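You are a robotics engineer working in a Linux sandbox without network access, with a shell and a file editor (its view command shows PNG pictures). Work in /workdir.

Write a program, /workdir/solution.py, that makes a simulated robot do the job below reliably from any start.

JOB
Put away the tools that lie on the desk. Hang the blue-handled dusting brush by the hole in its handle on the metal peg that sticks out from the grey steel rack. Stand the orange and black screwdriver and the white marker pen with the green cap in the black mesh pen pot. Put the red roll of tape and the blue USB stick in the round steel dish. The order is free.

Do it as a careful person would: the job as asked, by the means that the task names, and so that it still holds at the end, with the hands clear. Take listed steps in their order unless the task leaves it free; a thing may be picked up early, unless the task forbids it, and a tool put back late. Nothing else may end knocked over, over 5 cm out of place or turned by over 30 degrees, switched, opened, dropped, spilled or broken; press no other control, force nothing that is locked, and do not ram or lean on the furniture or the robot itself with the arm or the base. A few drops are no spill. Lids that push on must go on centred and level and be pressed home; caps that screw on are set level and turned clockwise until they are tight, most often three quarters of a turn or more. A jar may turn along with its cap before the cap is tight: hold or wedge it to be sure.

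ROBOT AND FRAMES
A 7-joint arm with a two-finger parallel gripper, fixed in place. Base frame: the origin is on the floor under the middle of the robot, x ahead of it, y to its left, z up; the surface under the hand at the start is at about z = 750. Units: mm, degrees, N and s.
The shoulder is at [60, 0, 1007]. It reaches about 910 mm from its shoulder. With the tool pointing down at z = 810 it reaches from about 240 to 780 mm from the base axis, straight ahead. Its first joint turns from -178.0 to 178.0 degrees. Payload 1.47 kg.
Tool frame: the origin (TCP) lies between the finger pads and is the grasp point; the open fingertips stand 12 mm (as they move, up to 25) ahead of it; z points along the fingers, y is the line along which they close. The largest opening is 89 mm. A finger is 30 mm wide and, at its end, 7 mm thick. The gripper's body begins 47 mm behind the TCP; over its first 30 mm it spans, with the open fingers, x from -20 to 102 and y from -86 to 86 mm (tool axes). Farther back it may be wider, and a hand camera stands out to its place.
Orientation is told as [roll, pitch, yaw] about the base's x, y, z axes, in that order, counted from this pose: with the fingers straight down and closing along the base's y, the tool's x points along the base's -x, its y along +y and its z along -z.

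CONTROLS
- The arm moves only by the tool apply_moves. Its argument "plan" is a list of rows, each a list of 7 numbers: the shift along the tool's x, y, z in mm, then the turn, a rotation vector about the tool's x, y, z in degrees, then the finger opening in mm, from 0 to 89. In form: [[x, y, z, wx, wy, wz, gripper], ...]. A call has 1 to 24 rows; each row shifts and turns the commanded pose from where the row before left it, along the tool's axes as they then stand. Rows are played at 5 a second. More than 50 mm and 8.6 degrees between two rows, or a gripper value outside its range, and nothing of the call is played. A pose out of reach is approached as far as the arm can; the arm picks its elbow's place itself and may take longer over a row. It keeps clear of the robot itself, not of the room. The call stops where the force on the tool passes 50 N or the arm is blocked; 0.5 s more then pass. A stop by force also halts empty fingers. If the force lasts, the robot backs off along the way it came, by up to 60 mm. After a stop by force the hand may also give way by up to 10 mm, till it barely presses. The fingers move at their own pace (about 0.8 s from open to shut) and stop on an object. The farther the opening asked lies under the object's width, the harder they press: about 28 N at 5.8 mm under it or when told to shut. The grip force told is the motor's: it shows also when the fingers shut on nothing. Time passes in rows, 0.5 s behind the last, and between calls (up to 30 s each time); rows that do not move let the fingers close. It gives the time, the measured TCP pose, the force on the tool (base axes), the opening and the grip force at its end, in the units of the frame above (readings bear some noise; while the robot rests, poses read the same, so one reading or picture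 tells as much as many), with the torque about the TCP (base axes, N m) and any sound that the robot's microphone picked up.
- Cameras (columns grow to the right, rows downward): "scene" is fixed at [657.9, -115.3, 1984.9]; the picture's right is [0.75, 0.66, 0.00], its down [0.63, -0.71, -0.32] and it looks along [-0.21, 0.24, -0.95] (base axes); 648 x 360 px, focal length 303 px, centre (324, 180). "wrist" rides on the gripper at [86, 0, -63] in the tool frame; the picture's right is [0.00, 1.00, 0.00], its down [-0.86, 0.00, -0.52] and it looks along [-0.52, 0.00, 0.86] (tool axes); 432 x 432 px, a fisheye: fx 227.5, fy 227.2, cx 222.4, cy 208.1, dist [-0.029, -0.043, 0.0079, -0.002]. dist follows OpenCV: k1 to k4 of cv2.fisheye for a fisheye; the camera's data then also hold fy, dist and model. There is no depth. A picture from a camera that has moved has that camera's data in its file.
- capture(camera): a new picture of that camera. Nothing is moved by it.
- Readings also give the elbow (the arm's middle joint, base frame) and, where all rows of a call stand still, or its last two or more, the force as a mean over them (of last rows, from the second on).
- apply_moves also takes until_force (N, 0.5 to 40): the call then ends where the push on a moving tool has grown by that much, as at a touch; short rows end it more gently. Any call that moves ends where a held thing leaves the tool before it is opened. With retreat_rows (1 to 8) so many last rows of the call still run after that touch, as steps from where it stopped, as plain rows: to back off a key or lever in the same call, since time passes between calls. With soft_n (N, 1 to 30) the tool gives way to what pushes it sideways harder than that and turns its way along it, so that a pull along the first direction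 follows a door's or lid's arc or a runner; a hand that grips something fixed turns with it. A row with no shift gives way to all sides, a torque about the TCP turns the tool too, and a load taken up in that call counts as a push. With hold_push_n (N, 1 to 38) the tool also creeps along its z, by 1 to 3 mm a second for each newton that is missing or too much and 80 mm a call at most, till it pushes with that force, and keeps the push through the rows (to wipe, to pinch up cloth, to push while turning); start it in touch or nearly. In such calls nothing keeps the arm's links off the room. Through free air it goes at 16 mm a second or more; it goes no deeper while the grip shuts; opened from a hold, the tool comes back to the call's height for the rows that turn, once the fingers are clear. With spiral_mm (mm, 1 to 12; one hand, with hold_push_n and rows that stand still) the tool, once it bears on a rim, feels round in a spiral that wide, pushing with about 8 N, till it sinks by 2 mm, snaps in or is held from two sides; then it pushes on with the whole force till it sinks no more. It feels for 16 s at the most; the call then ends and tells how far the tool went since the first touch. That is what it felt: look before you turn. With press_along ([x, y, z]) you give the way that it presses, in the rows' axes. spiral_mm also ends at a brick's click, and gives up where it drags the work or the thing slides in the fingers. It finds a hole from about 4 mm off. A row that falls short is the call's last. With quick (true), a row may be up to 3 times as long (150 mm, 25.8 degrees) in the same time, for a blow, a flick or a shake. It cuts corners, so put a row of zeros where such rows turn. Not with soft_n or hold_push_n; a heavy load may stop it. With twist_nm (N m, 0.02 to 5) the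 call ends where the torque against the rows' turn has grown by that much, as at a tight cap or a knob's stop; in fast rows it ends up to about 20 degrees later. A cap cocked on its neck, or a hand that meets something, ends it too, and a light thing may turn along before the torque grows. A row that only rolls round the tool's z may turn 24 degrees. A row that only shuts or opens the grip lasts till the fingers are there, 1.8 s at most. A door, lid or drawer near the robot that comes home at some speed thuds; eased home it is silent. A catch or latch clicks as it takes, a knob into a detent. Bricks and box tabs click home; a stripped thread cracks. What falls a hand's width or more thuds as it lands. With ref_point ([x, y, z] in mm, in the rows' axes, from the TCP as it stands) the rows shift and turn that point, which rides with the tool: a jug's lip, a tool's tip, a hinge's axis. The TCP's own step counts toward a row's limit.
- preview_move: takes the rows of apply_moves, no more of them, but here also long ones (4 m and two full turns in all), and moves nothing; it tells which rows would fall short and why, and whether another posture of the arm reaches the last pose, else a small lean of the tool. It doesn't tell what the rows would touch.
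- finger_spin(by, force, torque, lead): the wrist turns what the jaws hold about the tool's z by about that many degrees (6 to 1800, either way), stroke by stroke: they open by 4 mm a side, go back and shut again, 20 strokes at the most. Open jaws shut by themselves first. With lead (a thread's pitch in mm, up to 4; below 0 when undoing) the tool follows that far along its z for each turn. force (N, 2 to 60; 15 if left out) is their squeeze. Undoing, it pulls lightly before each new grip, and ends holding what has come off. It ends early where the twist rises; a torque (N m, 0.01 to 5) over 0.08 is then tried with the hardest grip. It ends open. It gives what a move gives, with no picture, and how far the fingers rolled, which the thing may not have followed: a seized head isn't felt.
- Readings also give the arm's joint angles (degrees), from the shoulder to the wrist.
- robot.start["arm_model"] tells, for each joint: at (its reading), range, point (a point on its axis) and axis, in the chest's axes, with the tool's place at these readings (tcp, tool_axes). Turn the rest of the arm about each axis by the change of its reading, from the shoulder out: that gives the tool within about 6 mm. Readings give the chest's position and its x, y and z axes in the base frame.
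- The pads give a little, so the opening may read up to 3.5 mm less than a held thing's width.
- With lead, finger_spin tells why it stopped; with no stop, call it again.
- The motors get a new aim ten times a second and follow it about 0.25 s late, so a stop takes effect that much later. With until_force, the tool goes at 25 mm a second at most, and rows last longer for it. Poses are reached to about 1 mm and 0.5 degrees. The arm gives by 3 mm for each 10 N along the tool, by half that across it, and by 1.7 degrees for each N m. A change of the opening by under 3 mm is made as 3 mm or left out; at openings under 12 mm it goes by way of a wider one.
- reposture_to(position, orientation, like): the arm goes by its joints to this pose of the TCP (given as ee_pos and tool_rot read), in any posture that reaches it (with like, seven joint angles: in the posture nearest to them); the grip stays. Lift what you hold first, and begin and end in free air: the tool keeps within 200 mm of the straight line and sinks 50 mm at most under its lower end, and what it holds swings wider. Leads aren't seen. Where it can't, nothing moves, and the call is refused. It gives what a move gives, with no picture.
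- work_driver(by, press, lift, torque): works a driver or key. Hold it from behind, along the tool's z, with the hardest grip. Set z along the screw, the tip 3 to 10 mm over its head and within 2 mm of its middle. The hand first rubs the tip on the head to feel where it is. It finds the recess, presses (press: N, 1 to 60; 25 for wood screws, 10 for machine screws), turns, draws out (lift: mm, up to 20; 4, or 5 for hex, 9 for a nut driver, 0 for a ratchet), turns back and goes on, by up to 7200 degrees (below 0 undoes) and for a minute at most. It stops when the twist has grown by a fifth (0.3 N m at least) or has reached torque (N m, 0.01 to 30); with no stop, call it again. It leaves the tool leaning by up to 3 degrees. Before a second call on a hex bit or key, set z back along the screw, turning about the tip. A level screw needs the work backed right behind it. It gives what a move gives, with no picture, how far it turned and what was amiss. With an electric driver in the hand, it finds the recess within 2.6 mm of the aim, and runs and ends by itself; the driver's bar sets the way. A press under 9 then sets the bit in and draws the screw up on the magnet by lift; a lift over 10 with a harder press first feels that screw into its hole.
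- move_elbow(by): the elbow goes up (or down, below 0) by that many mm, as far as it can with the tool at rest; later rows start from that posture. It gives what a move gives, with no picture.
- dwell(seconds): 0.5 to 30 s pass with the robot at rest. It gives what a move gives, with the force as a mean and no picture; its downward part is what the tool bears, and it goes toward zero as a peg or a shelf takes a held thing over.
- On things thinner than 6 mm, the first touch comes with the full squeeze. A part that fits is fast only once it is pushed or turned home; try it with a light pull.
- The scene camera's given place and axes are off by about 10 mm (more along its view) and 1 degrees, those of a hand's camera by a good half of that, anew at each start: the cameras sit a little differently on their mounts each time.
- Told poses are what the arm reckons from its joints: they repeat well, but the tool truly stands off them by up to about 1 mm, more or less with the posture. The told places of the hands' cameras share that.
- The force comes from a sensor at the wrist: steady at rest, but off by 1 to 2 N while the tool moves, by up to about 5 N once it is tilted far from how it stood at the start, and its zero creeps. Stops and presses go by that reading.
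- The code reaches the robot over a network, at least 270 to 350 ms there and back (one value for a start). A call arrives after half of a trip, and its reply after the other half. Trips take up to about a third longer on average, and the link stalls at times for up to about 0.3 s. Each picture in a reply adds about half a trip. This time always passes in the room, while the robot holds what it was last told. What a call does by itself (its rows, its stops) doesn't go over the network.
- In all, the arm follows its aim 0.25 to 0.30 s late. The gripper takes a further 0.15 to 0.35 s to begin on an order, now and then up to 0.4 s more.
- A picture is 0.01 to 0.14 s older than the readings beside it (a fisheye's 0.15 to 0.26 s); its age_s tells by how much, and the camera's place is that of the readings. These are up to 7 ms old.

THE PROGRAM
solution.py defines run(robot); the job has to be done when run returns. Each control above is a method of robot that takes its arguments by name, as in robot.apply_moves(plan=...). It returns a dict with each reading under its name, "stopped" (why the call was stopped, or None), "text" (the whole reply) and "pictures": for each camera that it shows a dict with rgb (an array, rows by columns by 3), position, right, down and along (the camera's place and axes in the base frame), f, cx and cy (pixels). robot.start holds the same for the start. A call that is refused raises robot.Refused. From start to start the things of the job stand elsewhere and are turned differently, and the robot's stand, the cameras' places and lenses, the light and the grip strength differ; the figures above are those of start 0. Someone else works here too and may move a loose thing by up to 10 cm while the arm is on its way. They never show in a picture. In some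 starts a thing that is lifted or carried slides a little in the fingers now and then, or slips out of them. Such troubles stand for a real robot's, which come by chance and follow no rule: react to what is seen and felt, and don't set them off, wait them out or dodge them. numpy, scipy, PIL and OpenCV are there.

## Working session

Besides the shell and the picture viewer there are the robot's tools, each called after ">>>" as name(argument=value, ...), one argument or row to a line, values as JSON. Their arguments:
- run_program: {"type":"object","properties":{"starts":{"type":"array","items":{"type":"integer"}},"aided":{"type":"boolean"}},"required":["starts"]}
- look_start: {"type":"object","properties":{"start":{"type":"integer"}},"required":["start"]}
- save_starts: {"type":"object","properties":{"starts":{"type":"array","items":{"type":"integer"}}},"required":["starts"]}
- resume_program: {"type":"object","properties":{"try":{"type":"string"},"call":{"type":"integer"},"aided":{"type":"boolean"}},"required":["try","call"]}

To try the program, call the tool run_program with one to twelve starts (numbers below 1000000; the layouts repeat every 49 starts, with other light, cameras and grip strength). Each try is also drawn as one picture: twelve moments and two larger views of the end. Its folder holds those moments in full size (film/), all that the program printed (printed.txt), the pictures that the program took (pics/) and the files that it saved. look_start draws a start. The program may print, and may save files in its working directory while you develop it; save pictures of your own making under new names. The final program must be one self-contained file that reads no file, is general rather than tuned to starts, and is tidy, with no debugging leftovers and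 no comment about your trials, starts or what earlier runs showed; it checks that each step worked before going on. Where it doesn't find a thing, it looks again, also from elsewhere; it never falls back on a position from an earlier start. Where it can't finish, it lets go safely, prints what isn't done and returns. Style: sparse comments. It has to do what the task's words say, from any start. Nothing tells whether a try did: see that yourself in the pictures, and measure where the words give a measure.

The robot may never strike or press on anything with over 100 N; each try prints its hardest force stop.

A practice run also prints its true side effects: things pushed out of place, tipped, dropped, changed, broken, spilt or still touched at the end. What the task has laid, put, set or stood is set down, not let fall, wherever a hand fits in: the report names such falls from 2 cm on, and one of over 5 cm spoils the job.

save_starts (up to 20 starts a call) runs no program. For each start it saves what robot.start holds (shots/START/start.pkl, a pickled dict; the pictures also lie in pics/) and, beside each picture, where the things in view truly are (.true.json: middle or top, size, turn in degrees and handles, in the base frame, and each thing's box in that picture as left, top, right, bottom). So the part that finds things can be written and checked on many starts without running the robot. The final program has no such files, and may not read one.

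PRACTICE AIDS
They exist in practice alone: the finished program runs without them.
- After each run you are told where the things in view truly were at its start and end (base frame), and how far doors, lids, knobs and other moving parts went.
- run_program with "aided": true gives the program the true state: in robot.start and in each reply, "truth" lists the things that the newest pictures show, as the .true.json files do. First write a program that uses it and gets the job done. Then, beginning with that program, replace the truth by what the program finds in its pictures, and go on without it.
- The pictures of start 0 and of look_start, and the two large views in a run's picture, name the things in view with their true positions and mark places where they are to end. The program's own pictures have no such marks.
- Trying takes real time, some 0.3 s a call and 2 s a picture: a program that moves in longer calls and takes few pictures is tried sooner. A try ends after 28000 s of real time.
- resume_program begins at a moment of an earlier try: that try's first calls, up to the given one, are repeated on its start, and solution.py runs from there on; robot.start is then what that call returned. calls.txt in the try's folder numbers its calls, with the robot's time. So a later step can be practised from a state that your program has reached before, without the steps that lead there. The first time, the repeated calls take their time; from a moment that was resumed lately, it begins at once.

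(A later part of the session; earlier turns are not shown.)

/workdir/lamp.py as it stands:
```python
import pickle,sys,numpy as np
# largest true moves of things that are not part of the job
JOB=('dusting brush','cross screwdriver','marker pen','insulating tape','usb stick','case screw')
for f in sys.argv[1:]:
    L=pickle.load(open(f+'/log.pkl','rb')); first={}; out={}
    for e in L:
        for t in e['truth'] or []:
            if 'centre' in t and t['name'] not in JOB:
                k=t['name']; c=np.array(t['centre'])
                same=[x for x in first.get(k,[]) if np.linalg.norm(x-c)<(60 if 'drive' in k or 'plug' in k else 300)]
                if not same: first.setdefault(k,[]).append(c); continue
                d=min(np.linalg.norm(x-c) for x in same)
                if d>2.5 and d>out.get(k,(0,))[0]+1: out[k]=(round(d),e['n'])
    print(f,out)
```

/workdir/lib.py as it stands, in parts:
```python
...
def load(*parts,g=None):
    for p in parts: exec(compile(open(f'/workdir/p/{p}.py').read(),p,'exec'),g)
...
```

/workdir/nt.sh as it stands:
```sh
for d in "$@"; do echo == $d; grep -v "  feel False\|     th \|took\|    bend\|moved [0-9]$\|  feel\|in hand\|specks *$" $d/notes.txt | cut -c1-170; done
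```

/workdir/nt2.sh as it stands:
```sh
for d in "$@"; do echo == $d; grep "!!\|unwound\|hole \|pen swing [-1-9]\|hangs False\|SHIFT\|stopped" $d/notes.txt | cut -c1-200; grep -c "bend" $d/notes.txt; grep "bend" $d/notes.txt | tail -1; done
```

```bash
cd /workdir && ./nt2.sh runs/031_start* ; python3 lamp.py runs/031_start*
```

```text
== runs/031_start12
[89]   hole [62.5  0.2  7.4] swing 2.9
[93]   hole [62.6  0.3  7.3] swing 2.9
[110]   hole [62.5  0.3  7.5] swing 2.8
22
[138]     bend [  0.7  12.1 -78.3] pitch 57 F [  1.4   2.9 -11. ] [ -5. -36.  11. 158. -29.  -0.  36.]
== runs/031_start13
[26]    stopped: stopped in row 5: the held thing left the tool; the commanded pose is now the measured one
[26] !! FAILED in check_on stopped in row 5: the held thing left the tool; the commanded pose is now the measured one [629.8  71.1 899.6] [-17.  21.  23. 106.   5.  49. -71.]
[107]    stopped: stopped in row 6: the held thing left the tool; the commanded pose is now the measured one
[107] !! FAILED in sight_peg stopped in row 6: the held thing left the tool; the commanded pose is now the measured one [351.7 251.6 938.8] [ -7. -28.  44. 143.  26.  53.  61.]
[141]   hole [63.3  0.  12.6] swing 0.0
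[145]   hole [63.3  0.1 12.2] swing 0.2
[162]   hole [63.3  0.1 12.4] swing 0.1
22
[189]     bend [  0.8  13.6 -78.5] pitch 56 F [  4.2   2.7 -13.1] [ 34. -16.  27. 136. -62.   9.  76.]
== runs/031_start14
[94]   hole [65.6 -0.6 12.2] swing -0.6
[98]   hole [65.5 -0.5 11.9] swing -0.5
[115]   hole [65.4 -0.4 11.8] swing -0.3
21
[143]     bend [ -0.5  14.4 -77.2] pitch 59 F [  7.6   0.8 -14.2] [  1. -13.  48. 140. -15. -10.  25.]
== runs/031_start16
[90]   hole [61.2 -0.1  9.5] swing 0.9
[94]   hole [61.  -0.1  9.5] swing 1.0
[111]   hole [61.  -0.1  9.8] swing 1.0
20
[137]     bend [ -1.   13.8 -78.8] pitch 56 F [-0.2  1.5 -8.4] [ 25. -20.  28. 142. -44.   0.  56.]
== runs/031_start19
[49] !! FAILED in take the USB stick is not between the fingers [489.6 199.9 779.7] [ 21.  15.   3. 136.  18.  19. -49.]
[112]   hole [62.8  0.2 11.3] swing 0.1
[116]   hole [62.7  0.2 11.1] swing 0.1
[133]   hole [62.7  0.1 11.2] swing 0.1
[212]    stopped: stopped in row 5: the held thing left the tool; the commanded pose is now the measured one
[220] !! FAILED in aim_at_pot the screwdriver has slipped out [ 516.    71.2 1027. ] [ -16.   22.   -5.  101.   59.  111. -134.]
25
[165]     bend [ -1.1  16.2 -77.9] pitch 58 F [  6.4   0.  -10.1] [ 14. -22.  39. 144. -36.  -4.  51.]
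== runs/031_start2
[94]   hole [61.6  0.7 11.6] swing 0.6
[98]   hole [61.4  0.7 11.4] swing 0.8
[115]   hole [61.4  0.5 11. ] swing 1.0
23
[145]     bend [  0.3  19.3 -78.6] pitch 58 F [ 6.2  1.1 -8.8] [ -6. -34.  15. 160.  20.  -4.  -9.]
runs/031_start12 {}
runs/031_start13 {}
runs/031_start14 {}
runs/031_start16 {}
runs/031_start19 {}
runs/031_start2 {'pen pot': (99, 20)}
```

```bash
cd /workdir && cat p/25_find.py p/26_desk.py p/27_peg.py p/28_check.py
```

```text
# ---------------------------------------------------------------- finding things

# log(red/green), log(blue/green) and the range of log(green), all against the desk's wood
COLOURS = {
    "wood": (0.0, 0.02, -1.1, 0.4),
    "blue": (-0.47, 0.72, -0.9, 0.0),
    "light": (-0.2, 0.31, -0.5, 1.0),
    "black": (-0.15, 0.26, -3.0, -0.75),
    "orange": (0.24, -0.02, -0.7, 0.1),
    "green": (-0.65, -0.12, -0.8, 0.0),
    "red": (0.68, 0.24, -1.3, -0.4),
}


def colour_maps(view):
    if view.maps is None:
        hue, saturation, value = cv2.split(cv2.cvtColor(view.rgb / 255, cv2.COLOR_RGB2HSV))
        woody = (abs(hue - 33) < 15) & (abs(saturation - 0.47) < 0.23) & (value > 0.35)
        wood = np.median(view.rgb[woody], 0) if woody.sum() > 300 else np.array([195, 158, 114])
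        n = np.log((cv2.GaussianBlur(view.rgb, (0, 0), 0.6) + 8) / (wood + 8))
        r, g, b = n[..., 0], n[..., 1], n[..., 2]
        far = np.array([(r - g - a) ** 2 + (b - g - c) ** 2 + 0.4 * (g - np.clip(g, low, high)) ** 2
                        for a, c, low, high in COLOURS.values()])
        like = np.exp(-(far - far.min(0)) / 0.015)
        maps = dict(zip(COLOURS, like / like.sum(0)), dark=np.clip(-n.max(2) / 0.7, 0, 1))
        maps["grey"] = maps["light"] + maps["black"]
        rows, columns = np.indices(g.shape)
        seen = np.hypot(columns - view.centre[0], rows - view.centre[1]) < 210
        seen &= rows < view.project(view.to_base([38, 0, -47]))[1]
        view.maps = {name: cv2.GaussianBlur(np.float32(m * seen), (0, 0), 0.7) for name, m in maps.items()}
    return view.maps


class Patch:
    """An area of one colour at a height over the thing's foot; its outlines run anticlockwise."""

    def __init__(self, colour, height, *outlines):
        at, ahead = [], []
        for corners in outlines:
            corners = np.r_[corners, corners[:1]] + height * UP
            way = np.r_[0, np.cumsum(np.linalg.norm(np.diff(corners[:, :2], axis=0), axis=1))]
            marks = (np.arange(28) + 0.5) * way[-1] / 28
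            for store, m in ((at, marks), (ahead, marks + 0.1)):
                store.extend(np.transpose([np.interp(m, way, column) for column in corners.T]))
        self.colour, self.points = colour, np.array(at)
        self.normals = np.cross((ahead - self.points) * 10, UP)

    def contrast(self, view, origins, axes, margin):
        """How much more of the colour lies just inside the outline than just outside, for each pose and point."""
        pairs = np.r_[self.points - margin * self.normals, self.points + margin * self.normals]
        points = origins[..., None, :] + pairs @ np.swapaxes(axes, -1, -2)
        return np.subtract(*np.split(view.sample(colour_maps(view)[self.colour], points), 2, axis=-1))


def bar(*profile, arched=(0, 0)):
    """The outline of something long, from its half widths; an arched end runs over the top of a round body."""
    side = np.c_[np.array(profile, float), np.zeros(len(profile))]
    arch = level(np.arange(30, 180, 30))
    back, front = [np.c_[np.full(5, x), r * arch[:, 0], r * arch[:, 1] * rise] for (x, r, _), rise in zip(side[[0, -1]], arched)]
    return np.r_[side * [1, -1, 1], front[::-1], side[::-1], back]


def circle(radius):
    return radius * level(np.arange(0, 360, 10))


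class Kind:
    """A thing's looks, with x along its length; seed lies on its first patch, least is the match it needs."""

    def __init__(self, name, height, seed, least, patches, strict=0.0):
        self.name, self.height, self.seed, self.patches = name, height, np.array(seed, float), patches
        self.least, self.strict = least, strict
        self.outline = np.concatenate([patch.points for patch in patches]) * [1, 1, 0]
        self.round = np.ptp(self.outline[:, 0]) < 1.2 * np.ptp(self.outline[:, 1])
        self.reach = np.linalg.norm(self.outline, axis=1).max()

    def match(self, view, origins, axes, margin):
        """How well the outlines fit the picture, for each pose."""
        steps = [patch.contrast(view, origins, axes, margin) for patch in self.patches]
        fits = [np.maximum(step.mean(-1) - self.strict * step.std(-1), 0) for step in steps]
        return np.sqrt(np.array(fits) + 0.005).mean(0) ** 2


BRUSH = Kind("brush", 17, (-30, 0, 10), 0.3, [
    Patch("blue", 10, bar((-114, 4), (-107, 12), (-85, 15.5), (-60, 13), (-35, 9), (-15, 14), (16, 24))),
    Patch("light", 17, bar((15, 24), (55, 24))),
    Patch("dark", 15, bar((55, 25), (109, 25)))])
SCREWDRIVER = Kind("screwdriver", 31, (-12, 0, 18), 0.26, [
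    Patch("orange", 14, bar((-24, 12), (0, 12), arched=(1, 0.5))),
    Patch("orange", 16, bar((-103, 7), (-87, 16), arched=(0, 1))),
    Patch("dark", 15, bar((-87, 16), (-60, 16), (-24, 13), arched=(1, 1))),
    Patch("grey", 10, bar((0, 3), (98, 3)))])
MARKER = Kind("marker", 18, (28, 0, 10), 0.35, [
    Patch("green", 9, bar((22, 9.5), (69, 9), arched=(1, 0)), bar((-68, 7), (-60, 8), arched=(0, 1))),
    Patch("light", 9, bar((-60, 8.5), (20, 8.5), arched=(1, 1)))])
TAPE = Kind("tape", 19, (25, 0, 19), 0.35, [
    Patch("red", 18, circle(31), circle(20)[::-1])])
STICK = Kind("USB stick", 9, (-20, 0, 7), 0.42, [
    Patch("blue", 7, bar((-29, 9), (16, 9))),
    Patch("grey", 6, bar((17, 6), (29, 6)))], strict=0.7)
POT = Kind("pen pot", 98, (39, 0, 97), 0.28, [
    Patch("dark", 97, circle(41), circle(36.5)[::-1]),
    Patch("dark", 97, circle(41)),
    Patch("black", 5, circle(40))])
DISH = Kind("dish", 42, (0, 0, 17), 0.35, [Patch("grey", 42, circle(74))])
POT_FLOOR, DISH_FLOOR = DESK + 7, DESK + 14


class Thing:
    def __init__(self, kind, at, yaw, score=0.0):
        self.kind, self.at, self.yaw, self.score = kind, at, 0.0 if kind.round else yaw, score

    def outline(self):
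        return self.at + self.kind.outline[::3] @ lying(self.yaw).T

    def columns(self):
        """Upright cylinders that cover it, as rows of x, y, top and radius."""
        kind = self.kind
        spine = np.array([[0, kind.reach]]) if kind.round else kind.outline[kind.outline[:, 1] > 0, :2]
        return np.c_[self.at + spine[:, :1] * level(self.yaw) + kind.height * UP, spine[:, 1]]


def lying(yaw):
    return np.stack([level(yaw), level(yaw + 90), level(yaw) * 0 + UP], -1)


def climb(score, start, steps, rounds=12):
    """Pattern search; score takes many rows of parameters at once."""
    best, steps = np.array(start, float), np.array(steps, float)
    moves = grid(*[(0, -1, 1) if step else (0,) for step in steps])
    for _ in range(rounds):
        values = score(best + moves * steps)
        best = best + moves[values.argmax()] * steps
        steps = steps if values.argmax() else steps / 2
    return best, values.max()


def find(view, kind, allowed, floor=DESK):
    """The best match for a thing that lies at an allowed place, or None."""
    pixels = np.argwhere(colour_maps(view)[kind.patches[0].colour] > 0.4)[:, ::-1]
    seeds = np.unique(np.round(view.hit(pixels, floor + kind.seed[2])[:, :2] / 4), axis=0) * 4
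    seeds = seeds[allowed(np.c_[seeds, np.full(len(seeds), floor)]) & (np.hypot(*(seeds - view.p[:2]).T) < 500)]
    if not len(seeds):
        return None
    yaws = np.arange(0, 360, 90 if kind.round else 7.5)

    def origins(poses):
        return np.c_[poses[:, :2], np.full(len(poses), floor)] - kind.seed[0] * level(poses[:, 2])

    def fit(poses, margin):
        return kind.match(view, origins(poses), lying(poses[:, 2]), margin)

    poses = np.concatenate([np.c_[seeds, np.full(len(seeds), yaw)] for yaw in yaws])
    scores = np.concatenate([fit(part, 4) for part in np.split(poses, len(yaws))])
    best = None
    for _ in range(4):
        pose = poses[scores.argmax()]
        scores[np.linalg.norm(origins(poses) - origins(pose[None]), axis=1) < 12] = -1
        spin = 0 if kind.round else 1
        pose, _ = climb(lambda q: fit(q, 3), pose, (2, 2, 3 * spin), 6)
        pixel = np.linalg.norm(origins(pose[None]) - view.p) / view.focal[0]
        pose, score = climb(lambda q: fit(q, 1.2 * pixel) + fit(q, 2 * pixel), pose, (1, 1, spin))
        if best is None or score / 2 > best.score:
            best = Thing(kind, origins(pose[None])[0], pose[2], score / 2)
    return best if best.score > kind.least else None


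class Desk:
    """The desk's front left corner and edges, from where a picture shows its wood."""

    def __init__(self, view):
        wood = grid(np.arange(-300, 1100, 4), np.arange(-900, 1000, 4), [DESK])
        wood = wood[np.hypot(wood[:, 0], wood[:, 1]) < 1000]
        bright = colour_maps(view)["wood"] * (colour_maps(view)["dark"] < 0.4)
        wood = wood[view.sample(bright, wood) > 0.7]
        if len(wood) < 2000:
            raise Failed("the desk is not in view")

        def edge(distances):
            counts, marks = np.histogram(distances, np.arange(-1000, 1000, 2))
            rise = np.convolve(counts, [1] * 10 + [-1] * 10, "same")
            return rise.max(), marks[rise.argmax()]

        fronts = {angle: edge(wood @ level(angle)) for angle in np.arange(-90, 120, 0.5)}
        self.heading = max(fronts, key=lambda angle: fronts[angle][0] * (fronts[angle][1] > 100))
        self.axes = np.array([level(self.heading - 90), level(self.heading), UP])
        front = fronts[self.heading][1]
        left = edge(wood[wood @ self.axes[1] < front + 400] @ self.axes[0])[1]
        self.corner = [left, front, 0] @ self.axes

    def at(self, places):
        """Base coordinates of places given as along the front edge, inward and height."""
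        return self.corner + np.asarray(places, float) @ self.axes

    def holds(self, points, depth):
        along, inward, _ = ((points - self.corner) @ self.axes.T).T
        return (along > -20) & (along < 900) & (inward > -20) & (inward < depth)

    def admits(self, p, R):
        """Whether the wrist keeps clear of the rack on the left and of the lamp that hangs over the back."""
        along, inward, _ = ((p - 265 * R[:, 2] - self.corner) @ self.axes.T).T
        return inward < np.select([along < 20, along < 330], [140, 330], 450)


def thin_and_bright(view, size):
    light = cv2.GaussianBlur(view.rgb.mean(2), (0, 0), 0.8)
    tops = cv2.morphologyEx(light, cv2.MORPH_TOPHAT, cv2.getStructuringElement(cv2.MORPH_ELLIPSE, (size, size)))
    return cv2.GaussianBlur(tops, (0, 0), 1.5) / np.median(light[light > 15])


def find_peg(views, places, inward):
    """The place where all views show the bright, upturned end of a rod that runs inward from it."""
    maps = [thin_and_bright(view, 17) for view in views]
    rod = np.array([a * inward - min(a, 18) * UP for a in range(8, 72, 8)])

    def fit(tips):
        ends = [view.sample(m, tips) for view, m in zip(views, maps)]
        rods = [np.sqrt(view.sample(m, tips[:, None] + rod)).mean(1) ** 2 for view, m in zip(views, maps)]
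        return np.sqrt(np.prod(ends, 0) * np.prod(rods, 0)) ** (1 / len(views))

    ends = np.min([view.sample(m, places) for view, m in zip(views, maps)], 0)
    places = places[np.argsort(ends)[-3000:]]
    return climb(fit, places[fit(places).argmax()], (2, 2, 2))


def find_peg_end(views, guess):
    """The middle of the peg's end face, from close views that face it."""
    axes = views[0].axes
    ring = level(np.arange(0, 360, 10)) @ axes.T

    def fit(shifts):
        middles = guess + (shifts @ axes.T)[:, None]
        steps = [view.sample(view.rgb[..., 2], middles + 3.4 * ring) - view.sample(view.rgb[..., 2], middles + 4.5 * ring)
                 for view in views]
        return np.sqrt(np.maximum(steps, 0)).mean((0, 2))

    shifts = grid(np.arange(-9, 9.1, 0.6), np.arange(-9, 9.1, 0.6), np.arange(-12, 14.1, 1.3))
    shift, score = climb(fit, shifts[fit(shifts).argmax()], (0.3, 0.3, 0.6))
    return guess + axes @ shift, score


def find_hole(view):
    """The middle of the hole on the held brush's near face, in the tool's axes, and how far the brush has swung."""
    side = np.array([(-36.3, 14.6), (-31.3, 15.25), (-26.3, 15.6), (-21.3, 15.65), (-16.3, 15.55), (-11.3, 15.3),
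                     (-6.3, 14.6), (-1.3, 13.8), (2.7, 12.7), (6.7, 10.6), (10, 6.8)])
    rim = np.r_[side * [1, -1], [(12, 0)], side[::-1]]
    outward = np.cross(np.c_[np.gradient(rim, axis=0), np.zeros(len(rim))], UP)
    ferrule = grid([-118.3], np.arange(-8, 9, 2), [-1.5])
    points = np.r_[np.c_[rim, np.full(len(rim), 7)], ferrule]
    normals = np.r_[outward / np.linalg.norm(outward, axis=1, keepdims=True), [(-2.5, 0, 0)] * len(ferrule)]
    image = view.rgb[..., 0] - view.rgb[..., 2]

    def pixels(poses, margin=0.0):
        axes = Rotation.from_euler("zy", poses[:, 3:], degrees=True).as_matrix()
        return view.project(view.to_base(poses[:, None, :3] + (points + margin * normals) @ axes.swapaxes(1, 2)))

    def best(poses):
        steps = np.clip(pick(image, pixels(poses, 1.3)) - pick(image, pixels(poses, -1.3)), -20, 40)
        return poses[steps.mean(1).argmax()]

    # a brush that has shifted has mostly swung about the finger pads
    places = grid(np.arange(40, 86, 1.2), np.arange(-5, 5.1, 1), np.arange(-20, 40, 2), [0])
    pose = best(np.c_[places, np.degrees(np.arctan2(10.5 - places[:, 2], places[:, 0]))])
    pose = best(pose + grid([0], [0], [0], [0], np.arange(-6, 6.1, 0.5)))
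    for reach in (4, 3, 2):
        at, out = pixels(pose[None])[0], pixels(pose[None], 1)[0]
        out = (out - at) / np.linalg.norm(out - at, axis=1, keepdims=True)
        found, strength = edges(image, at, out, reach)
        fit = least_squares(lambda q: ((pixels(q[None])[0] - found) * out).sum(1), pose, loss="cauchy", f_scale=0.4)
        pose = fit.x
    if np.median(abs(fit.fun)) > 0.5 or np.median(strength) < 4:
        raise Failed("the brush's handle is not in view")
    return pose[:3], pose[4]


def hangs(view, tip, desk):
    """Whether the picture shows the brush's handle hanging from the peg with that tip."""
    plumb = np.c_[-UP, desk.axes[0], -desk.axes[1]]

    def fit(poses):
        axes = plumb @ Rotation.from_euler("zy", poses[:, 3:] * [1, -1], degrees=True).as_matrix()
        holes = tip + poses[:, :3] @ desk.axes
        return BRUSH.patches[0].contrast(view, holes + axes @ [102, 0, -9], axes, 3).mean(-1)

    return fit(grid((-4, 0, 4), np.arange(5, 76, 5), (-20, -14, -8), np.arange(-15, 16, 3), np.arange(0, 46, 5))).max() > 0.45


def coloured(views, kind, places):
    """Those of the places at which all views show the thing's main colour."""
    return places[np.min([view.sample(colour_maps(view)[kind.patches[0].colour], places) for view in views], 0) > 0.6]


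def find_specks(view, centre):
    """Small bright parts on the dish's floor."""
    floor = centre + grid(np.arange(-36, 37), np.arange(-36, 37), [8]).reshape(73, 73, 3)
    light = cv2.GaussianBlur(np.log(view.rgb.mean(2) + 10), (0, 0), 1.6)
    around = [view.sample(light, floor + a) + view.sample(light, floor - a) for a in 6 * level(np.arange(0, 180, 22.5))]
    rise = view.sample(light, floor) - np.max(around, 0) / 2
    # the spun floor glints at its middle and at its edge
    rise *= abs(np.linalg.norm(floor - centre, axis=2) - 25) < 10
    return floor[(rise > 0.02) & (rise == ndimage.maximum_filter(rise, 25))]
```

```bash
cd /workdir && cat p/40_plan.py; cat p/dev.py; cat nt2.sh; cat lamp.py
```

```text
# ---------------------------------------------------------------- planning

def hand_points(width):
    y, tip = width / 2, fingertip(width)
    half = np.r_[grid((-15, 0, 15), (y, y + 7), (tip,)), grid((-15, 15), (y + 10,), (tip - 14, tip - 30)),
                 grid((-15, 15), (y + 26,), (tip - 44,)), grid((-20, 20), (y + 42,), (-47, -77)),
                 grid((-20, 20), (0, 30), (-47,)), grid((-40, 40), (0, 45), (-80, -130, -180, -240)),
                 grid((50, 75, 102), (0, 25), (-47, -90))]
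    return np.r_[half, half * [1, -1, 1]]


def clearance(points, columns):
    """Distance of each point from the nearest upright cylinder."""
    if not len(columns):
        return np.full(points.shape[:-1], 1000.0)
    offset = points[..., None, :] - columns[:, :3]
    return np.maximum(np.hypot(offset[..., 0], offset[..., 1]) - columns[:, 3], offset[..., 2]).min(-1)


def strain(p, R):
    """A cost that grows near the limits of the arm."""
    twist = abs(wrap(split(R)[1] - bearing(p - SHOULDER)))
    far = stretch(p, R)
    if far > 642 or twist > 172:
        return np.inf
    return max(far - 610, 0) / 15 + max(280 - far, 0) / 30 + max(twist - 120, 0) / 40


def best_first(ranked):
    return [choice for cost, choice in sorted(ranked, key=lambda entry: entry[0]) if cost < np.inf]


def camera_pose(eye, heading, pitch):
    R = attitude(heading, pitch)
    return eye - R @ CAMERA_AT, R


def overhead(point, height):
    """A pose from which the camera looks down on the point."""
    out = point - SHOULDER
    return camera_pose(at_height(point, DESK + height), bearing(out), np.clip((np.hypot(*out[:2]) - 200) / 12, 10, 33))


class Grasp:
    """A way to hold a lying thing: where along it, how wide it is there, and how the hand is turned to it."""

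    def __init__(self, kind, along, width, spare, yaw, pitch, roll=0):
        self.kind, self.along, self.width, self.opening = kind, along, width, width + 2 * spare
        self.R = attitude(yaw, pitch, roll)
        self.foot = np.array([-np.sign(along), 0, 0])
        middle = np.array([along, 0, kind.height / 2])
        aim = middle + 17 * np.sin(np.radians(pitch)) * level(yaw)
        pads = np.concatenate([grid((-15, 15), (-w / 2 - 7, w / 2 + 7), (fingertip(w),)) for w in (width, self.opening)])
        height = (1.0 if roll else 2.0) - (pads @ self.R[2]).min()
        self.p = aim + (height - aim[2]) / self.R[2, 2] * self.R[:, 2]
        self.bite = ((self.p - middle + pads[:4] @ self.R.T) @ attitude(yaw, 0, roll)[:, 2]).max()

    def pose(self, at, axes):
        """The tool's pose when the thing's foot is at that place, with those axes."""
        return at + axes @ self.p, axes @ self.R

    def on(self, thing):
        return self.pose(thing.at, lying(thing.yaw))

    def carried(self):
        """The thing's outline in the tool's axes."""
        return (self.kind.outline[::3] - self.p) @ self.R


def grasps(kind, any_way):
    """The ways to hold a kind of thing, with what speaks against each; any_way adds those that only serve to shift it."""
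    options = itertools.product
    if kind is BRUSH and any_way:
        for (along, width), spare, yaw, pitch, roll in options(
                ((-5, 38), (35, 51), (-40, 26), (-80, 31)), (10, 6), (0, 180), (0, 20, -20), (0, -12, 12)):
            cost = abs(along) / 40 + abs(pitch) / 20 + abs(roll) / 6 + (spare < 10)
            yield cost, Grasp(kind, along, width, spare, yaw, pitch, roll)
    elif kind is BRUSH:
        for spare, skew in options((11, 7), (0, -6, 6, -11, 11)):
            yield abs(skew) / 4 + (spare < 10), Grasp(kind, -40.5, 26, spare, 180 + skew, 0)
    elif kind is TAPE:
        for spare, yaw, pitch in options((10, 6), range(0, 360, 15), (12, 20, 28, 36, 0, -15)):
            yield abs(pitch - 12) / 20 + (spare < 10), Grasp(kind, 0, 62, spare, yaw, pitch)
    elif kind is STICK:
        for spare, yaw, pitch in options((10, 6), range(0, 360, 90), (12, 0, -12, 24, -24)):
            along, width = (0, 58) if yaw % 180 else (-5, 18)
            cost = abs(pitch - 10) / 15 + (pitch == 0) + (spare < 10) + 3 * (width > 18)
            yield cost, Grasp(kind, along, width, spare, yaw, pitch)
    else:
        holds = ((-58, 31),) if kind is SCREWDRIVER else ((54, 18), (-54, 18), (5, 18))[:2 + any_way]
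        for (along, width), spare, side, tilt, roll in options(
                holds, (10, 5), (1, -1), (36, 26, 14, 0, -12, -26), (0, -8, 8, -15, 15, -21, 21)):
            cost = (36 - tilt) / 16 + abs(roll) / 5 + (spare < 10) + 0.7 * (side < 0) + 0.5 * (along != holds[0][0])
            if any_way or tilt > -20:
                yield cost, Grasp(kind, along, width, spare, 0 if along * side < 0 else 180, tilt * side, roll)


def grasp_cost(grasp, thing, desk, columns):
    p, R = grasp.on(thing)
    cost = strain(p, R) + strain(p + 90 * UP, R)
    if cost == np.inf or grasp.bite < 2.4 or not desk.admits(p, R):
        return np.inf
    points = hand_points(grasp.opening)
    hand = p + points @ R.T
    room = min(clearance(hand, columns).min(), hand[points[:, 2] < -40, 2].min() - DESK - 10)
    return cost + max(14 - room, 0) / 4 + max(6 - grasp.bite, 0) / 2 if room > 1 else np.inf


def desk_places(grasp, source, desk, columns):
    """Free spots on the desk for the held thing from which it is easy to take again, best first."""
    kind, ranked = grasp.kind, []
    easy = best_first(grasps(kind, False))[0]
    spots = desk.at(grid(np.arange(90, 640, 35), np.arange(60, 220, 35), [DESK]))
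    for at, yaw in itertools.product(spots, range(0, 360, 30)):
        thing = Thing(kind, at, yaw)
        outline = thing.outline()
        room = clearance(outline, columns).min()
        if room > 20 and desk.holds(outline - 35 * (desk.axes[0] + desk.axes[1]), 225).all():
            cost = sum(grasp_cost(way, thing, desk, columns) for way in ((grasp,) if kind.round else (grasp, easy)))
            ranked.append((cost + np.linalg.norm(at - source.at) / 150 + max(50 - room, 0) / 15, thing))
    return best_first(ranked)


def dish_places(grasp, dish, desk, clutter):
    """Poses that lay the held thing on the dish's floor, best first."""
    centre, ranked = at_height(dish.at, DISH_FLOOR), []
    offsets = np.concatenate([radius * level(np.arange(0, 360, 10)) for radius in (14, 22, 26, 32, 37)])
    fingers = hand_points(grasp.width + 6) @ grasp.R.T + grasp.p
    points = np.r_[grasp.kind.outline[::2], fingers[fingers[:, 2] < 30]]
    for yaw in np.arange(0, 360, 15.0):
        moved = points @ lying(yaw).T + offsets[:, None]
        wall = (60 + 0.4 * np.minimum(moved[..., 2], 25) - np.hypot(moved[..., 0], moved[..., 1])).min(1)
        gaps = clearance(moved + centre, clutter)
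        costs = np.maximum(3 - wall, 0) + (np.maximum(4 - gaps, 0).sum(1) + np.maximum(5 - gaps.min(1), 0)) / 6
        places, R = grasp.pose(centre + offsets, lying(yaw))
        costs = np.where(desk.admits(places, R), costs - np.linalg.norm(offsets, axis=1) / 15, np.inf)
        for i in np.argsort(costs)[:3]:
            away = R[:, 2] @ unit(at_height(centre - SHOULDER, 0))
            ranked.append((costs[i] + strain(places[i] + 50 * UP, R) - 4 * away, (places[i], R)))
    return best_first(ranked)


def pot_places(grasp, pot, desk, columns, others):
    """Poses that stand the held pen on the pot's floor, best first, each with the way down."""
    kind, ranked = grasp.kind, []
    length = (kind.outline @ grasp.foot).max()
    foot = length * grasp.foot + (9 if kind is MARKER else 5) * UP
    axis = unit(foot - [grasp.along, 0, kind.height / 2])
    hand = hand_points(grasp.width + 14)
    columns = np.r_[columns, np.c_[pot.at + 39 * level(np.arange(0, 360, 10)) + POT.height * UP, np.full(36, 3)]]
    for heading, lean, aside in itertools.product(range(0, 360, 15), (22, 16, 10), (0, -16, 16) if others else (0,)):
        across = level(heading + 90)
        axes = turn(across * (90 - lean - np.degrees(np.arcsin(-axis[2])))) @ lying(heading - bearing(axis))
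        # the tip enters beyond the middle, as a pen that sags in the fingers falls short
        mouth = pot.at + POT.height * UP + aside * across + 8 * level(heading)
        end = at_height(pot.at, POT_FLOOR) + aside * across + 52 * np.tan(np.radians(lean)) * level(heading)
        down = unit(end - mouth)
        p, R = grasp.pose(end - axes @ foot, axes)
        cost = strain(p, R) + strain(p - 120 * down, R) + abs(lean - 22) / 15 + split(R)[0] @ split(R)[0] / 2500
        if cost == np.inf or not desk.admits(np.array([p, p - 120 * down]), R).all():
            continue
        room = min(clearance(p - back * down + hand @ R.T, columns).min() for back in (0, 40))
        line = np.concatenate([end - np.arange(0, 130, 6)[:, None] * way for way in (down, axes @ axis)])
        gap = min([np.linalg.norm(line[:, None] - other, axis=2).min() for other in others], default=20)
        if room > 3:
            cost += max(14 - room, 0) / 4 + max(18 - gap, 0) / 3 - R[:, 2] @ unit(at_height(p - SHOULDER, 0))
            ranked.append((cost, (p, R, down)))
    return best_first(ranked)


# ---- development wrapper
import pickle, time, traceback
np.set_printoptions(precision=1, suppress=True, linewidth=200)
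NAMES = {'brush': 'dusting brush', 'screwdriver': 'cross screwdriver', 'marker': 'marker pen', 'tape': 'insulating tape', 'USB stick': 'usb stick', 'pen pot': 'pen pot', 'dish': 'steel parts dish'}
class Tap:
    def __init__(s, robot):
        s.r = robot; s.start = robot.start; s.Refused = robot.Refused; s.log = []; s.last = robot.start; s.n = 0; s.truth = {}; s.tag = 'start'; s.job = None
        if 'pictures' in s.start and 'grip_width' in s.start: s.keep(s.start)
    def keep(s, out):
        tr = out.get('truth') or []
        if isinstance(tr, dict): tr = tr['things']
        for t in tr:
            old = s.truth.get(t['name'])
            s.truth[t['name']] = t
        held = s.job and s.job.held
        if 'wrist' in out['pictures']:
            s.log.append(dict(pic=out['pictures']['wrist'], truth=tr, n=s.n, tag=s.tag, mount=s.job and s.job.arm.mount.copy(), held=held and (held.kind.name, held.p, held.R, held.foot),
                              state={k: v for k, v in s.last.items() if k not in ('pictures', 'truth', 'text')}))
        if held and NAMES[held.kind.name] in [t['name'] for t in tr]:
            t = s.truth[NAMES[held.kind.name]]; p, R = s.job.arm.pose
            mid = ([0, 0, held.kind.height / 2] - held.p) @ held.R; ax = R @ held.R[0]
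            say('   in hand', (np.array(t['centre']) - p) @ R - mid, 'tilt', t['tilt'], 'vs %.0f' % np.degrees(np.arccos(np.clip((R @ held.R[2])[2], -1, 1))), 'w', s.job.arm.width)
    def __getattr__(s, name):
        def call(**kw):
            out = getattr(s.r, name)(**kw); s.n += 1
            if 'ee_pos' in out: s.last = out
            if name == 'capture': s.keep(out)
            if out.get('stopped') and not ('until_force' in kw and 'as much as was asked' in out['stopped']): say('   stopped:', out['stopped'][:150])
            return out
        return call
NOTES = []
def say(*a): NOTES.append('[%d] ' % TAP.n + ' '.join(map(str, a)))
def spy(owner, name, after=None):
    fn = getattr(owner, name)
    def wrapped(self, *a, **k):
        if owner is Job: TAP.job = self; old = TAP.tag; TAP.tag = name
        try: out = fn(self, *a, **k)
        except Failed as e:
            if not getattr(e, 'said', 0): say('!! FAILED in', name, e, TAP.job.arm.pose[0], np.round(TAP.job.arm.state['joint angles'])); e.said = 1
            raise
        finally:
            if owner is Job: TAP.tag = old
        if after: after(self, out, *a)
        return out
    setattr(owner, name, wrapped)
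def err(job, kind):
    t = TAP.truth.get(NAMES[kind.name]); th = job.things.get(kind)
    if not th: return kind.name + ' missing'
    if not t: return '%s %.2f' % (kind.name, th.score)
    return '%s %.2f %s %.0f' % (kind.name, th.score, (th.at - t['centre'])[:2], 0 if kind.round else wrap(th.yaw - t['yaw']))
def gr(job, g, thing):
    g, final = g; p, R = g.on(thing); return say('grasp' if final else 'SHIFT', g.kind.name, g.along, 'lean', np.round(split(g.R)[0][:2]), 'yaw %.0f' % split(g.R)[1], 'open', g.opening, 'bite %.1f' % g.bite, 'stretch %.0f' % stretch(p, R), 'twist %.0f' % wrap(split(R)[1] - bearing(p - SHOULDER)))
spy(Job, 'begin', lambda j, o: say('mount', j.arm.mount, '; '.join(err(j, k) for k in (*HOMES, POT, DISH))))
spy(Job, 'follow', lambda j, o, v, k: say('  follow', err(j, k), 'moved', o if o is None else round(o)))
spy(Job, 'inspect', lambda j, o, h: say('inspect', h and h.name, 'left', [k.name for k in j.left], 'specks', (j.clutter[j.clutter[:, 3] == 4, :2]).round().tolist() if h is DISH else '', {k.name: l[-1].round().tolist() for k, l in j.pens.items()} if h is POT else ''))
spy(Job, 'choose_grasp', gr)
spy(Job, 'take', lambda j, o, k: say('took', k.name, 'w', j.arm.width))
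spy(Job, 'let_go', lambda j, o, *a: say('let go at', (j.arm.pose[0] - j.desk.corner) @ j.desk.axes.T, 'wrist', ((j.arm.pose[0] - 265 * j.arm.pose[1][:, 2] - j.desk.corner) @ j.desk.axes.T).round(), 'lean %.0f' % np.linalg.norm(split(j.arm.pose[1])[0]), 'J', np.round(j.arm.state['joint angles'])))
spy(Arm, 'feel', lambda a, o, *k: say('  feel', o, 'z %.1f' % a.pose[0][2], 'F', a.force))
for _n in ('hunt', 'check_on', 'locate_peg', 'lay_in_dish', 'stand_in_pot', 'survey', 'put_away', 'hang', 'lay_on_desk', 'inspect_dish', 'inspect_pot', 'inspect_peg', 'recover', 'hover_over', 'is_threaded', 'aim_at_pot'): spy(Job, _n)
def true_tip(j):
    t = TAP.truth['rack peg']; return at_height(np.array(t['top']) - 47 * level(t['yaw'] + 90), 1138.3)
def pegnote(j): return (j.peg - true_tip(j)) @ j.desk.axes.T if 'rack peg' in TAP.truth else j.peg
spy(Job, 'locate_peg', lambda j, o: say('peg', pegnote(j)))
spy(Job, 'sight_peg', lambda j, o, R: say('peg', pegnote(j)))
spy(Job, 'line_up')
spy(Job, 'is_threaded', lambda j, o, a: o or say('!! not threaded'))
spy(Arm, 'unwind', lambda a, o, *k: say('unwound', np.round(a.state['joint angles'])))
spy(Job, 'thread'); spy(Job, 'work_round_bend')
_fe = find_peg_end
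def find_peg_end(*a):
    o = _fe(*a); say('  end score %.1f' % o[1]); return o
_play = Arm.play
def play(a, rows, **k):
    o = _play(a, rows, **k); j = TAP.job; p, R = a.pose
    if TAP.tag in ('thread', 'is_threaded'): A = attitude(j.desk.heading, 46); say('    th', (p + R @ HOLE[0] - j.peg) @ A, 'F', a.force @ A)
    if TAP.tag == 'work_round_bend' and 'hold_push_n' in k: say('    bend', (p + 17.5 * R[:, 2] - j.peg) @ j.desk.axes.T, 'pitch %.0f' % np.degrees(np.arccos(-R[2, 2])), 'F', a.force @ R, np.round(a.state['joint angles']))
    return o
Arm.play = play
HOLE = [0]
_fh = find_hole
def find_hole(*a):
    o = _fh(*a); HOLE[0] = o[0]; say('  hole', o[0], 'swing %.1f' % o[1]); return o
_hg = hangs
def hangs(*a):
    o = _hg(*a); say('  hangs', o); return o
spy(Job, 'neighbours_moved', lambda j, o, *a: o and say('!! neighbours moved', '; '.join(err(j, k) for k in j.things)))
_run = run
def run(robot):
    global TAP
    TAP = Tap(robot); t = time.process_time()
    try: _run(TAP)
    except Exception: print(traceback.format_exc()[-700:])
    pickle.dump(TAP.log, open('log.pkl', 'wb')); open('notes.txt', 'w').write('\n'.join(NOTES) + '\ncpu %.0f\n' % (time.process_time() - t))
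    for n in NOTES:
        if '!!' in n and 0: print(n)
for d in "$@"; do echo == $d; grep "!!\|unwound\|hole \|pen swing [-1-9]\|hangs False\|SHIFT\|stopped" $d/notes.txt | cut -c1-200; grep -c "bend" $d/notes.txt; grep "bend" $d/notes.txt | tail -1; done
import pickle,sys,numpy as np
# largest true moves of things that are not part of the job
JOB=('dusting brush','cross screwdriver','marker pen','insulating tape','usb stick','case screw')
for f in sys.argv[1:]:
    L=pickle.load(open(f+'/log.pkl','rb')); first={}; out={}
    for e in L:
        for t in e['truth'] or []:
            if 'centre' in t and t['name'] not in JOB:
                k=t['name']; c=np.array(t['centre'])
                same=[x for x in first.get(k,[]) if np.linalg.norm(x-c)<(60 if 'drive' in k or 'plug' in k else 300)]
                if not same: first.setdefault(k,[]).append(c); continue
                d=min(np.linalg.norm(x-c) for x in same)
                if d>2.5 and d>out.get(k,(0,))[0]+1: out[k]=(round(d),e['n'])
    print(f,out)
```

View /workdir/runs/031_start14/film.png

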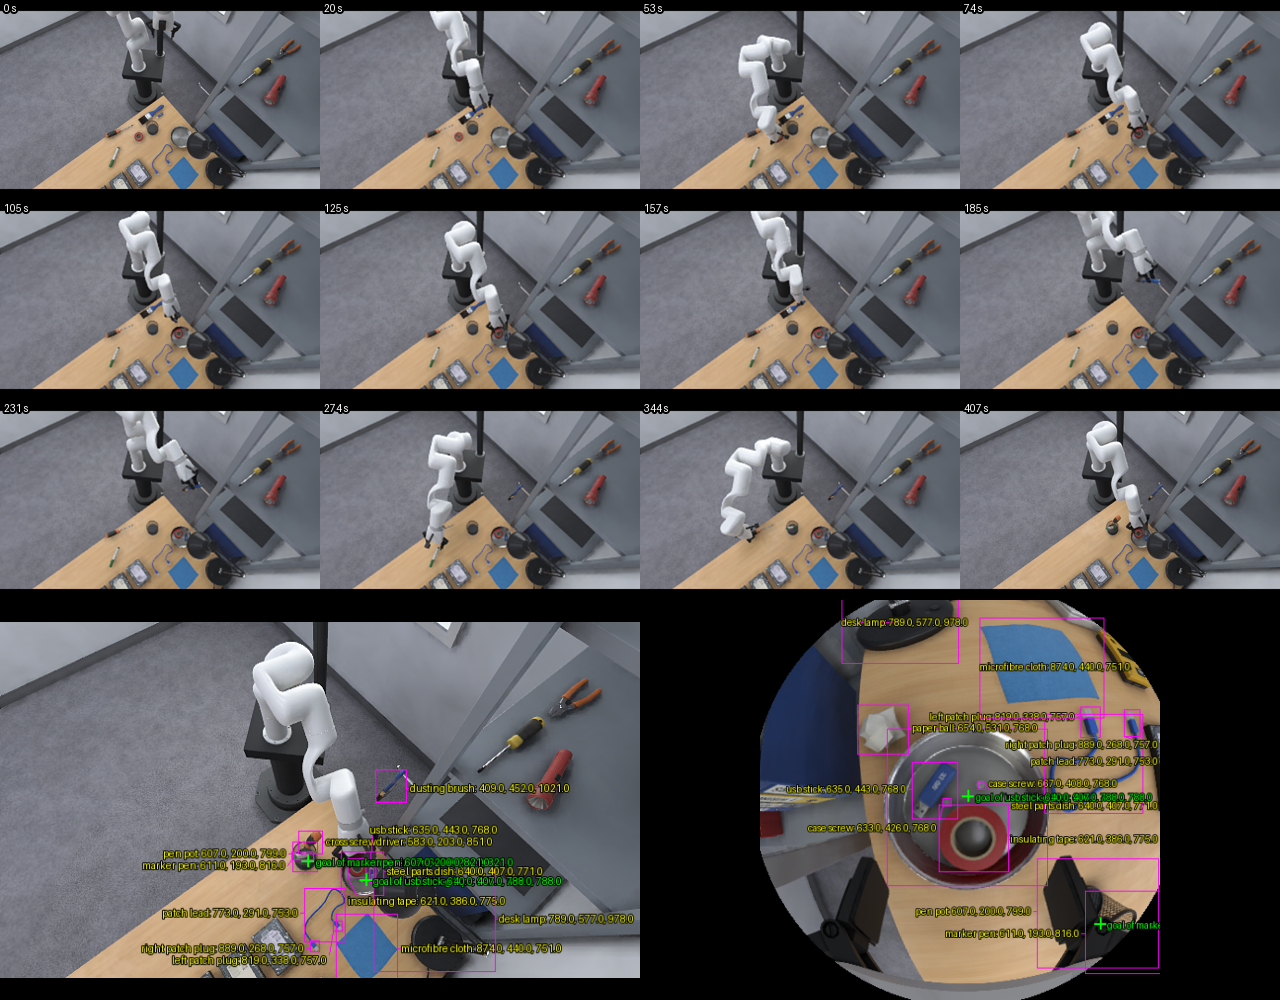

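```bash
cd /workdir && ./nt.sh runs/031_start14 | tail -32; sed -n 1,45p runs/031_start19/notes.txt | cut -c1-200
```

```text
[14] inspect dish left ['tape', 'USB stick', 'brush', 'marker', 'screwdriver'] specks [[-9.0, -26.0], [-8.0, 20.0], [27.0, 1.0]] 
[15] grasp tape 0 lean [12. -3.] yaw 75 open 82 bite 7.5 stretch 519 twist 65
[32] let go at [100.5 310.2 791. ] wrist [ 101.  256. 1050.] lean 12 J [ 25.  46.  12.  85. -10.  39.  -6.]
[37] inspect dish left ['USB stick', 'brush', 'marker', 'screwdriver'] specks [[-23.0, 0.0], [-12.0, -24.0], [-8.0, 18.0], [14.0, -31.0], [23.0, -14.0]] 
[38] grasp USB stick -5 lean [ 0. 12.] yaw 180 open 38 bite 2.5 stretch 427 twist 105
[42]   follow USB stick 0.70 [ 2.7 -3. ] 0 moved 11
[56] let go at [ 70.3 358.6 798.2] wrist [  31.  320. 1057.] lean 12 J [ 50.  57. -17.  63.   8.  52.  37.]
[61] inspect dish left ['brush', 'marker', 'screwdriver'] specks [[-21.0, -1.0], [-16.0, -28.0], [-7.0, 20.0], [1.0, 34.0], [13.0, -31.0], [25.0, 1.0]] 
[70] peg [-0.5 -1.2 -4.2]
[71] grasp brush -40.5 lean [ 0. -0.] yaw 180 open 48 bite 6.5 stretch 366 twist 108
[75]   follow brush 0.55 [ 2.5 -2.8] -0 moved 37
[76] grasp brush -40.5 lean [ 0. -0.] yaw 180 open 48 bite 6.5 stretch 339 twist 102
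[94]   end score 10.3
[94] peg [-0.1  0.9 -2.6]
[94]   hole [65.6 -0.6 12.2] swing -0.6
[98]   hole [65.5 -0.5 11.9] swing -0.5
[115]   hole [65.4 -0.4 11.8] swing -0.3
[144] let go at [ -94.9  201.5 1067.6] wrist [ -94.  -25. 1206.] lean 59 J [  1. -13.  48. 140. -15. -10.  25.]
[150]   hangs True
[151] grasp marker -54 lean [  0. -36.] yaw 0 open 38 bite 7.0 stretch 500 twist -11
[171] let go at [226.6 165.  887.2] wrist [  87.  165. 1112.] lean 32 J [ 18.  22.  12. 108. -47.  52. -76.]
[176]   follow pen pot 0.50 [-5.6  0.5] 0 moved 10
[179] inspect pen pot left ['screwdriver'] specks  {'marker': [21.0, -27.0, 124.0]}
[180] grasp screwdriver -58 lean [  0. -14.] yaw 0 open 51 bite 13.5 stretch 579 twist 130
[183]   follow screwdriver 0.41 [ 2.6 -3.1] -1 moved 11
[196]   follow pen pot 0.50 [-5.   0.2] 0 moved None
[199] let go at [190.9 156.  914.3] wrist [ 387.  103. 1085.] lean 50 J [ 2. 35.  4. 86. 42. 86. 52.]
[207] inspect pen pot left [] specks  {'marker': [21.0, -27.0, 124.0], 'screwdriver': [-36.0, 36.0, 189.0]}
[213] inspect pen pot left [] specks  {'marker': [21.0, -27.0, 124.0], 'screwdriver': [-33.0, 36.0, 189.0]}
[216]   hangs True
[219] inspect dish left [] specks [[-29.0, -3.0], [-16.0, -29.0], [-6.0, 19.0], [1.0, 34.0], [15.0, -30.0], [26.0, 2.0]] 
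cpu 30
[14] mount [ 3.2 -6.1  0.2 -0.2 -0.  -0.5] tape 0.81 [-1.9  2.2] 0; USB stick 0.61 [-4.2  0.5] 1; brush 0.76 [-2.1 -0.2] 0; marker 0.81 [-3.5 -0.2] 0; screwdriver 0.53 [-2.2  0.6] -0; pen pot 0.43 [-0
[17]   follow dish 0.44 [-0.   0.9] 0 moved 3
[17] inspect dish left ['tape', 'USB stick', 'brush', 'marker', 'screwdriver'] specks [[-10.0, -28.0], [25.0, 1.0]] 
[18] grasp tape 0 lean [  0. -28.] yaw 0 open 82 bite 7.5 stretch 587 twist 6
[21]   follow tape 0.70 [-1.5  1.6] 0 moved 1
[25]   feel False z 777.2 F [-0.6  0.3  0.9]
[27] took tape w 61.0
[30]    in hand [-0.5 -0.2  4. ] tilt 5 vs 3 w 59.9
[30]   follow dish 0.60 [-2.2 -1. ] 0 moved 3
[34]   feel True z 795.5 F [-0.2  0.5  1.1]
[35] let go at [109.  306.2 795.5] wrist [ 109.  182. 1029.] lean 28 J [ 34.  31.   4. 117.  11.   4. -17.]
[40]   follow dish 0.45 [-3.5 -2.9] 0 moved 2
[40] inspect dish left ['USB stick', 'brush', 'marker', 'screwdriver'] specks [[-26.0, -1.0], [-8.0, -25.0], [-5.0, 22.0], [28.0, 3.0]] 
[41] grasp USB stick -5 lean [  0. -12.] yaw 0 open 38 bite 2.5 stretch 354 twist 33
[44]   follow USB stick 0.61 [-1.5 -1.8] 0 moved 5
[48]   feel False z 779.7 F [-0.2  0.1  0.1]
[49] !! FAILED in take the USB stick is not between the fingers [489.6 199.9 779.7] [ 21.  15.   3. 136.  18.  19. -49.]
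[51] let go at [198.6 133.3 779.7] wrist [ 211.   79. 1039.] lean 12 J [ 21.  15.   3. 136.  18.  19. -49.]
[62] grasp USB stick -5 lean [  0. -12.] yaw 0 open 38 bite 2.5 stretch 415 twist 26
[65]   follow USB stick 0.63 [-1.8 -2.3] 0 moved 2
[69]   feel False z 779.8 F [-0.2  0.1  0.2]
[71] took USB stick w 18.1
[74]    in hand [2.  0.5 1. ] tilt 18 vs 19 w 18.1
[74]   follow dish 0.62 [-2.  -0.7] 0 moved 1
[78]   feel True z 798.5 F [-0.2  0.2  0.5]
[79] let go at [ 80.2 358.2 798.8] wrist [  42.  319. 1058.] lean 12 J [ 53.  45. -14.  84.   2.  43.  43.]
[84]   follow dish 0.45 [-3.7 -2.5] 0 moved 2
[84] inspect dish left ['brush', 'marker', 'screwdriver'] specks [[-25.0, -1.0], [-8.0, -26.0], [-4.0, 17.0], [2.0, 34.0], [16.0, 30.0], [26.0, -13.0], [28.0, 3.0]] 
[93] peg [-2.7 -1.  -1.8]
[94] grasp brush -40.5 lean [ 0. -0.] yaw 180 open 48 bite 6.5 stretch 402 twist -7
[98]   follow brush 0.56 [-2.4 -1.1] -0 moved 1
[102]   feel False z 777.3 F [-0.2 -0.1  0. ]
[104] took brush w 25.2
[109]    in hand [2.  0.1 0.4] tilt 46 vs 46 w 25.2
[112]    in hand [ 2.4 -0.3  1. ] tilt 46 vs 46 w 25.2
[112]   end score 10.0
[112] peg [-0.3  0.4 -1.8]
[112]   hole [62.8  0.2 11.3] swing 0.1
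[116]    in hand [ 2.2 -0.3  0.6] tilt 46 vs 46 w 25.2
[116]   hole [62.7  0.2 11.1] swing 0.1
[117]     th [  0.5  -0.2 -16.9] F [ 0.1 -1.  -0.5]
[118]     th [  0.5   0.4 -15.3] F [ 0.  -1.  -0.6]
[119]     th [  0.5  -0.3 -13.3] F [ 0.2 -0.9 -0.6]
[120]     th [  0.2   0.1 -11.8] F [-0.1 -1.2 -0.9]
[121]     th [  0.4  -0.4 -10.2] F [-0.8 -1.1 -1. ]
```

```bash
cd /workdir && sed -n '/grasp screwdriver/,$p' runs/031_start14/notes.txt | cut -c1-200 | head -24; python3 - <<'E'
import pickle,cv2,numpy as np
L=pickle.load(open('runs/031_start14/log.pkl','rb'))
es=[e for e in L if e['n']>=190 and e['n']<=213]
print([(e['n'],e['tag']) for e in es])
for e in es:
    for t in e['truth']:
        if t['name'] in('cross screwdriver','marker pen'): print(e['n'],t['name'],t['centre'],t.get('tilt'),t['yaw'])
ims=[cv2.resize(e['pic']['rgb'][...,::-1],None,fx=1,fy=1) for e in es[:6]]
while len(ims)<6: ims.append(ims[0]*0)
cv2.imwrite('v/a.png',np.vstack([np.hstack(ims[:3]),np.hstack(ims[3:6])]))
E
```

```text
[180] grasp screwdriver -58 lean [  0. -14.] yaw 0 open 51 bite 13.5 stretch 579 twist 130
[183]   follow screwdriver 0.41 [ 2.6 -3.1] -1 moved 11
[187]   feel False z 780.0 F [ 0.7 -0.3 -0.4]
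[189] took screwdriver w 33.1
[192]    in hand [4.4 0.1 1.5] tilt 16 vs 16 w 33.1
[192]   follow pen pot 0.50 [-5.   0.2] 0 moved 3
[196]    in hand [ 4.5 -0.6  2.1] tilt 64 vs 64 w 33.1
[196]   follow pen pot 0.50 [-5.   0.2] 0 moved None
[198]   feel True z 914.3 F [ 1.5 -0.9 -0.1]
[199] let go at [190.9 156.  914.3] wrist [ 387.  103. 1085.] lean 50 J [ 2. 35.  4. 86. 42. 86. 52.]
[204]   follow pen pot 0.43 [-5.4  0.2] 0 moved 0
[207]   follow pen pot 0.45 [-5.2  2.7] 0 moved 2
[207] inspect pen pot left [] specks  {'marker': [21.0, -27.0, 124.0], 'screwdriver': [-36.0, 36.0, 189.0]}
[210]   follow pen pot 0.41 [-5.   0.3] 0 moved 2
[213]   follow pen pot 0.45 [-5.2  2.7] 0 moved 2
[213] inspect pen pot left [] specks  {'marker': [21.0, -27.0, 124.0], 'screwdriver': [-33.0, 36.0, 189.0]}
[216]   hangs True
[216] inspect None left [] specks  
[219]   follow dish 0.49 [-4.3 -0.1] 0 moved 1
[219] inspect dish left [] specks [[-29.0, -3.0], [-16.0, -29.0], [-6.0, 19.0], [1.0, 34.0], [15.0, -30.0], [26.0, 2.0]] 
cpu 30
[(192, 'check_on'), (196, 'aim_at_pot'), (204, 'check_on'), (207, 'check_on'), (210, 'check_on'), (213, 'check_on')]
192 cross screwdriver [568.0, 302.0, 993.0] 16 31.0
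192 marker pen [611.0, 193.0, 816.0] 60 134.0
196 cross screwdriver [575.0, 216.0, 964.0] 64 -59.0
196 marker pen [611.0, 193.0, 816.0] 60 134.0
204 cross screwdriver [583.0, 203.0, 851.0] 66 -69.0
204 marker pen [611.0, 193.0, 816.0] 60 134.0
207 cross screwdriver [583.0, 203.0, 851.0] 66 -69.0
207 marker pen [611.0, 193.0, 816.0] 60 134.0
210 cross screwdriver [583.0, 203.0, 851.0] 66 -69.0
210 marker pen [611.0, 193.0, 816.0] 60 134.0
213 cross screwdriver [583.0, 203.0, 851.0] 66 -69.0
213 marker pen [611.0, 193.0, 816.0] 60 134.0
```

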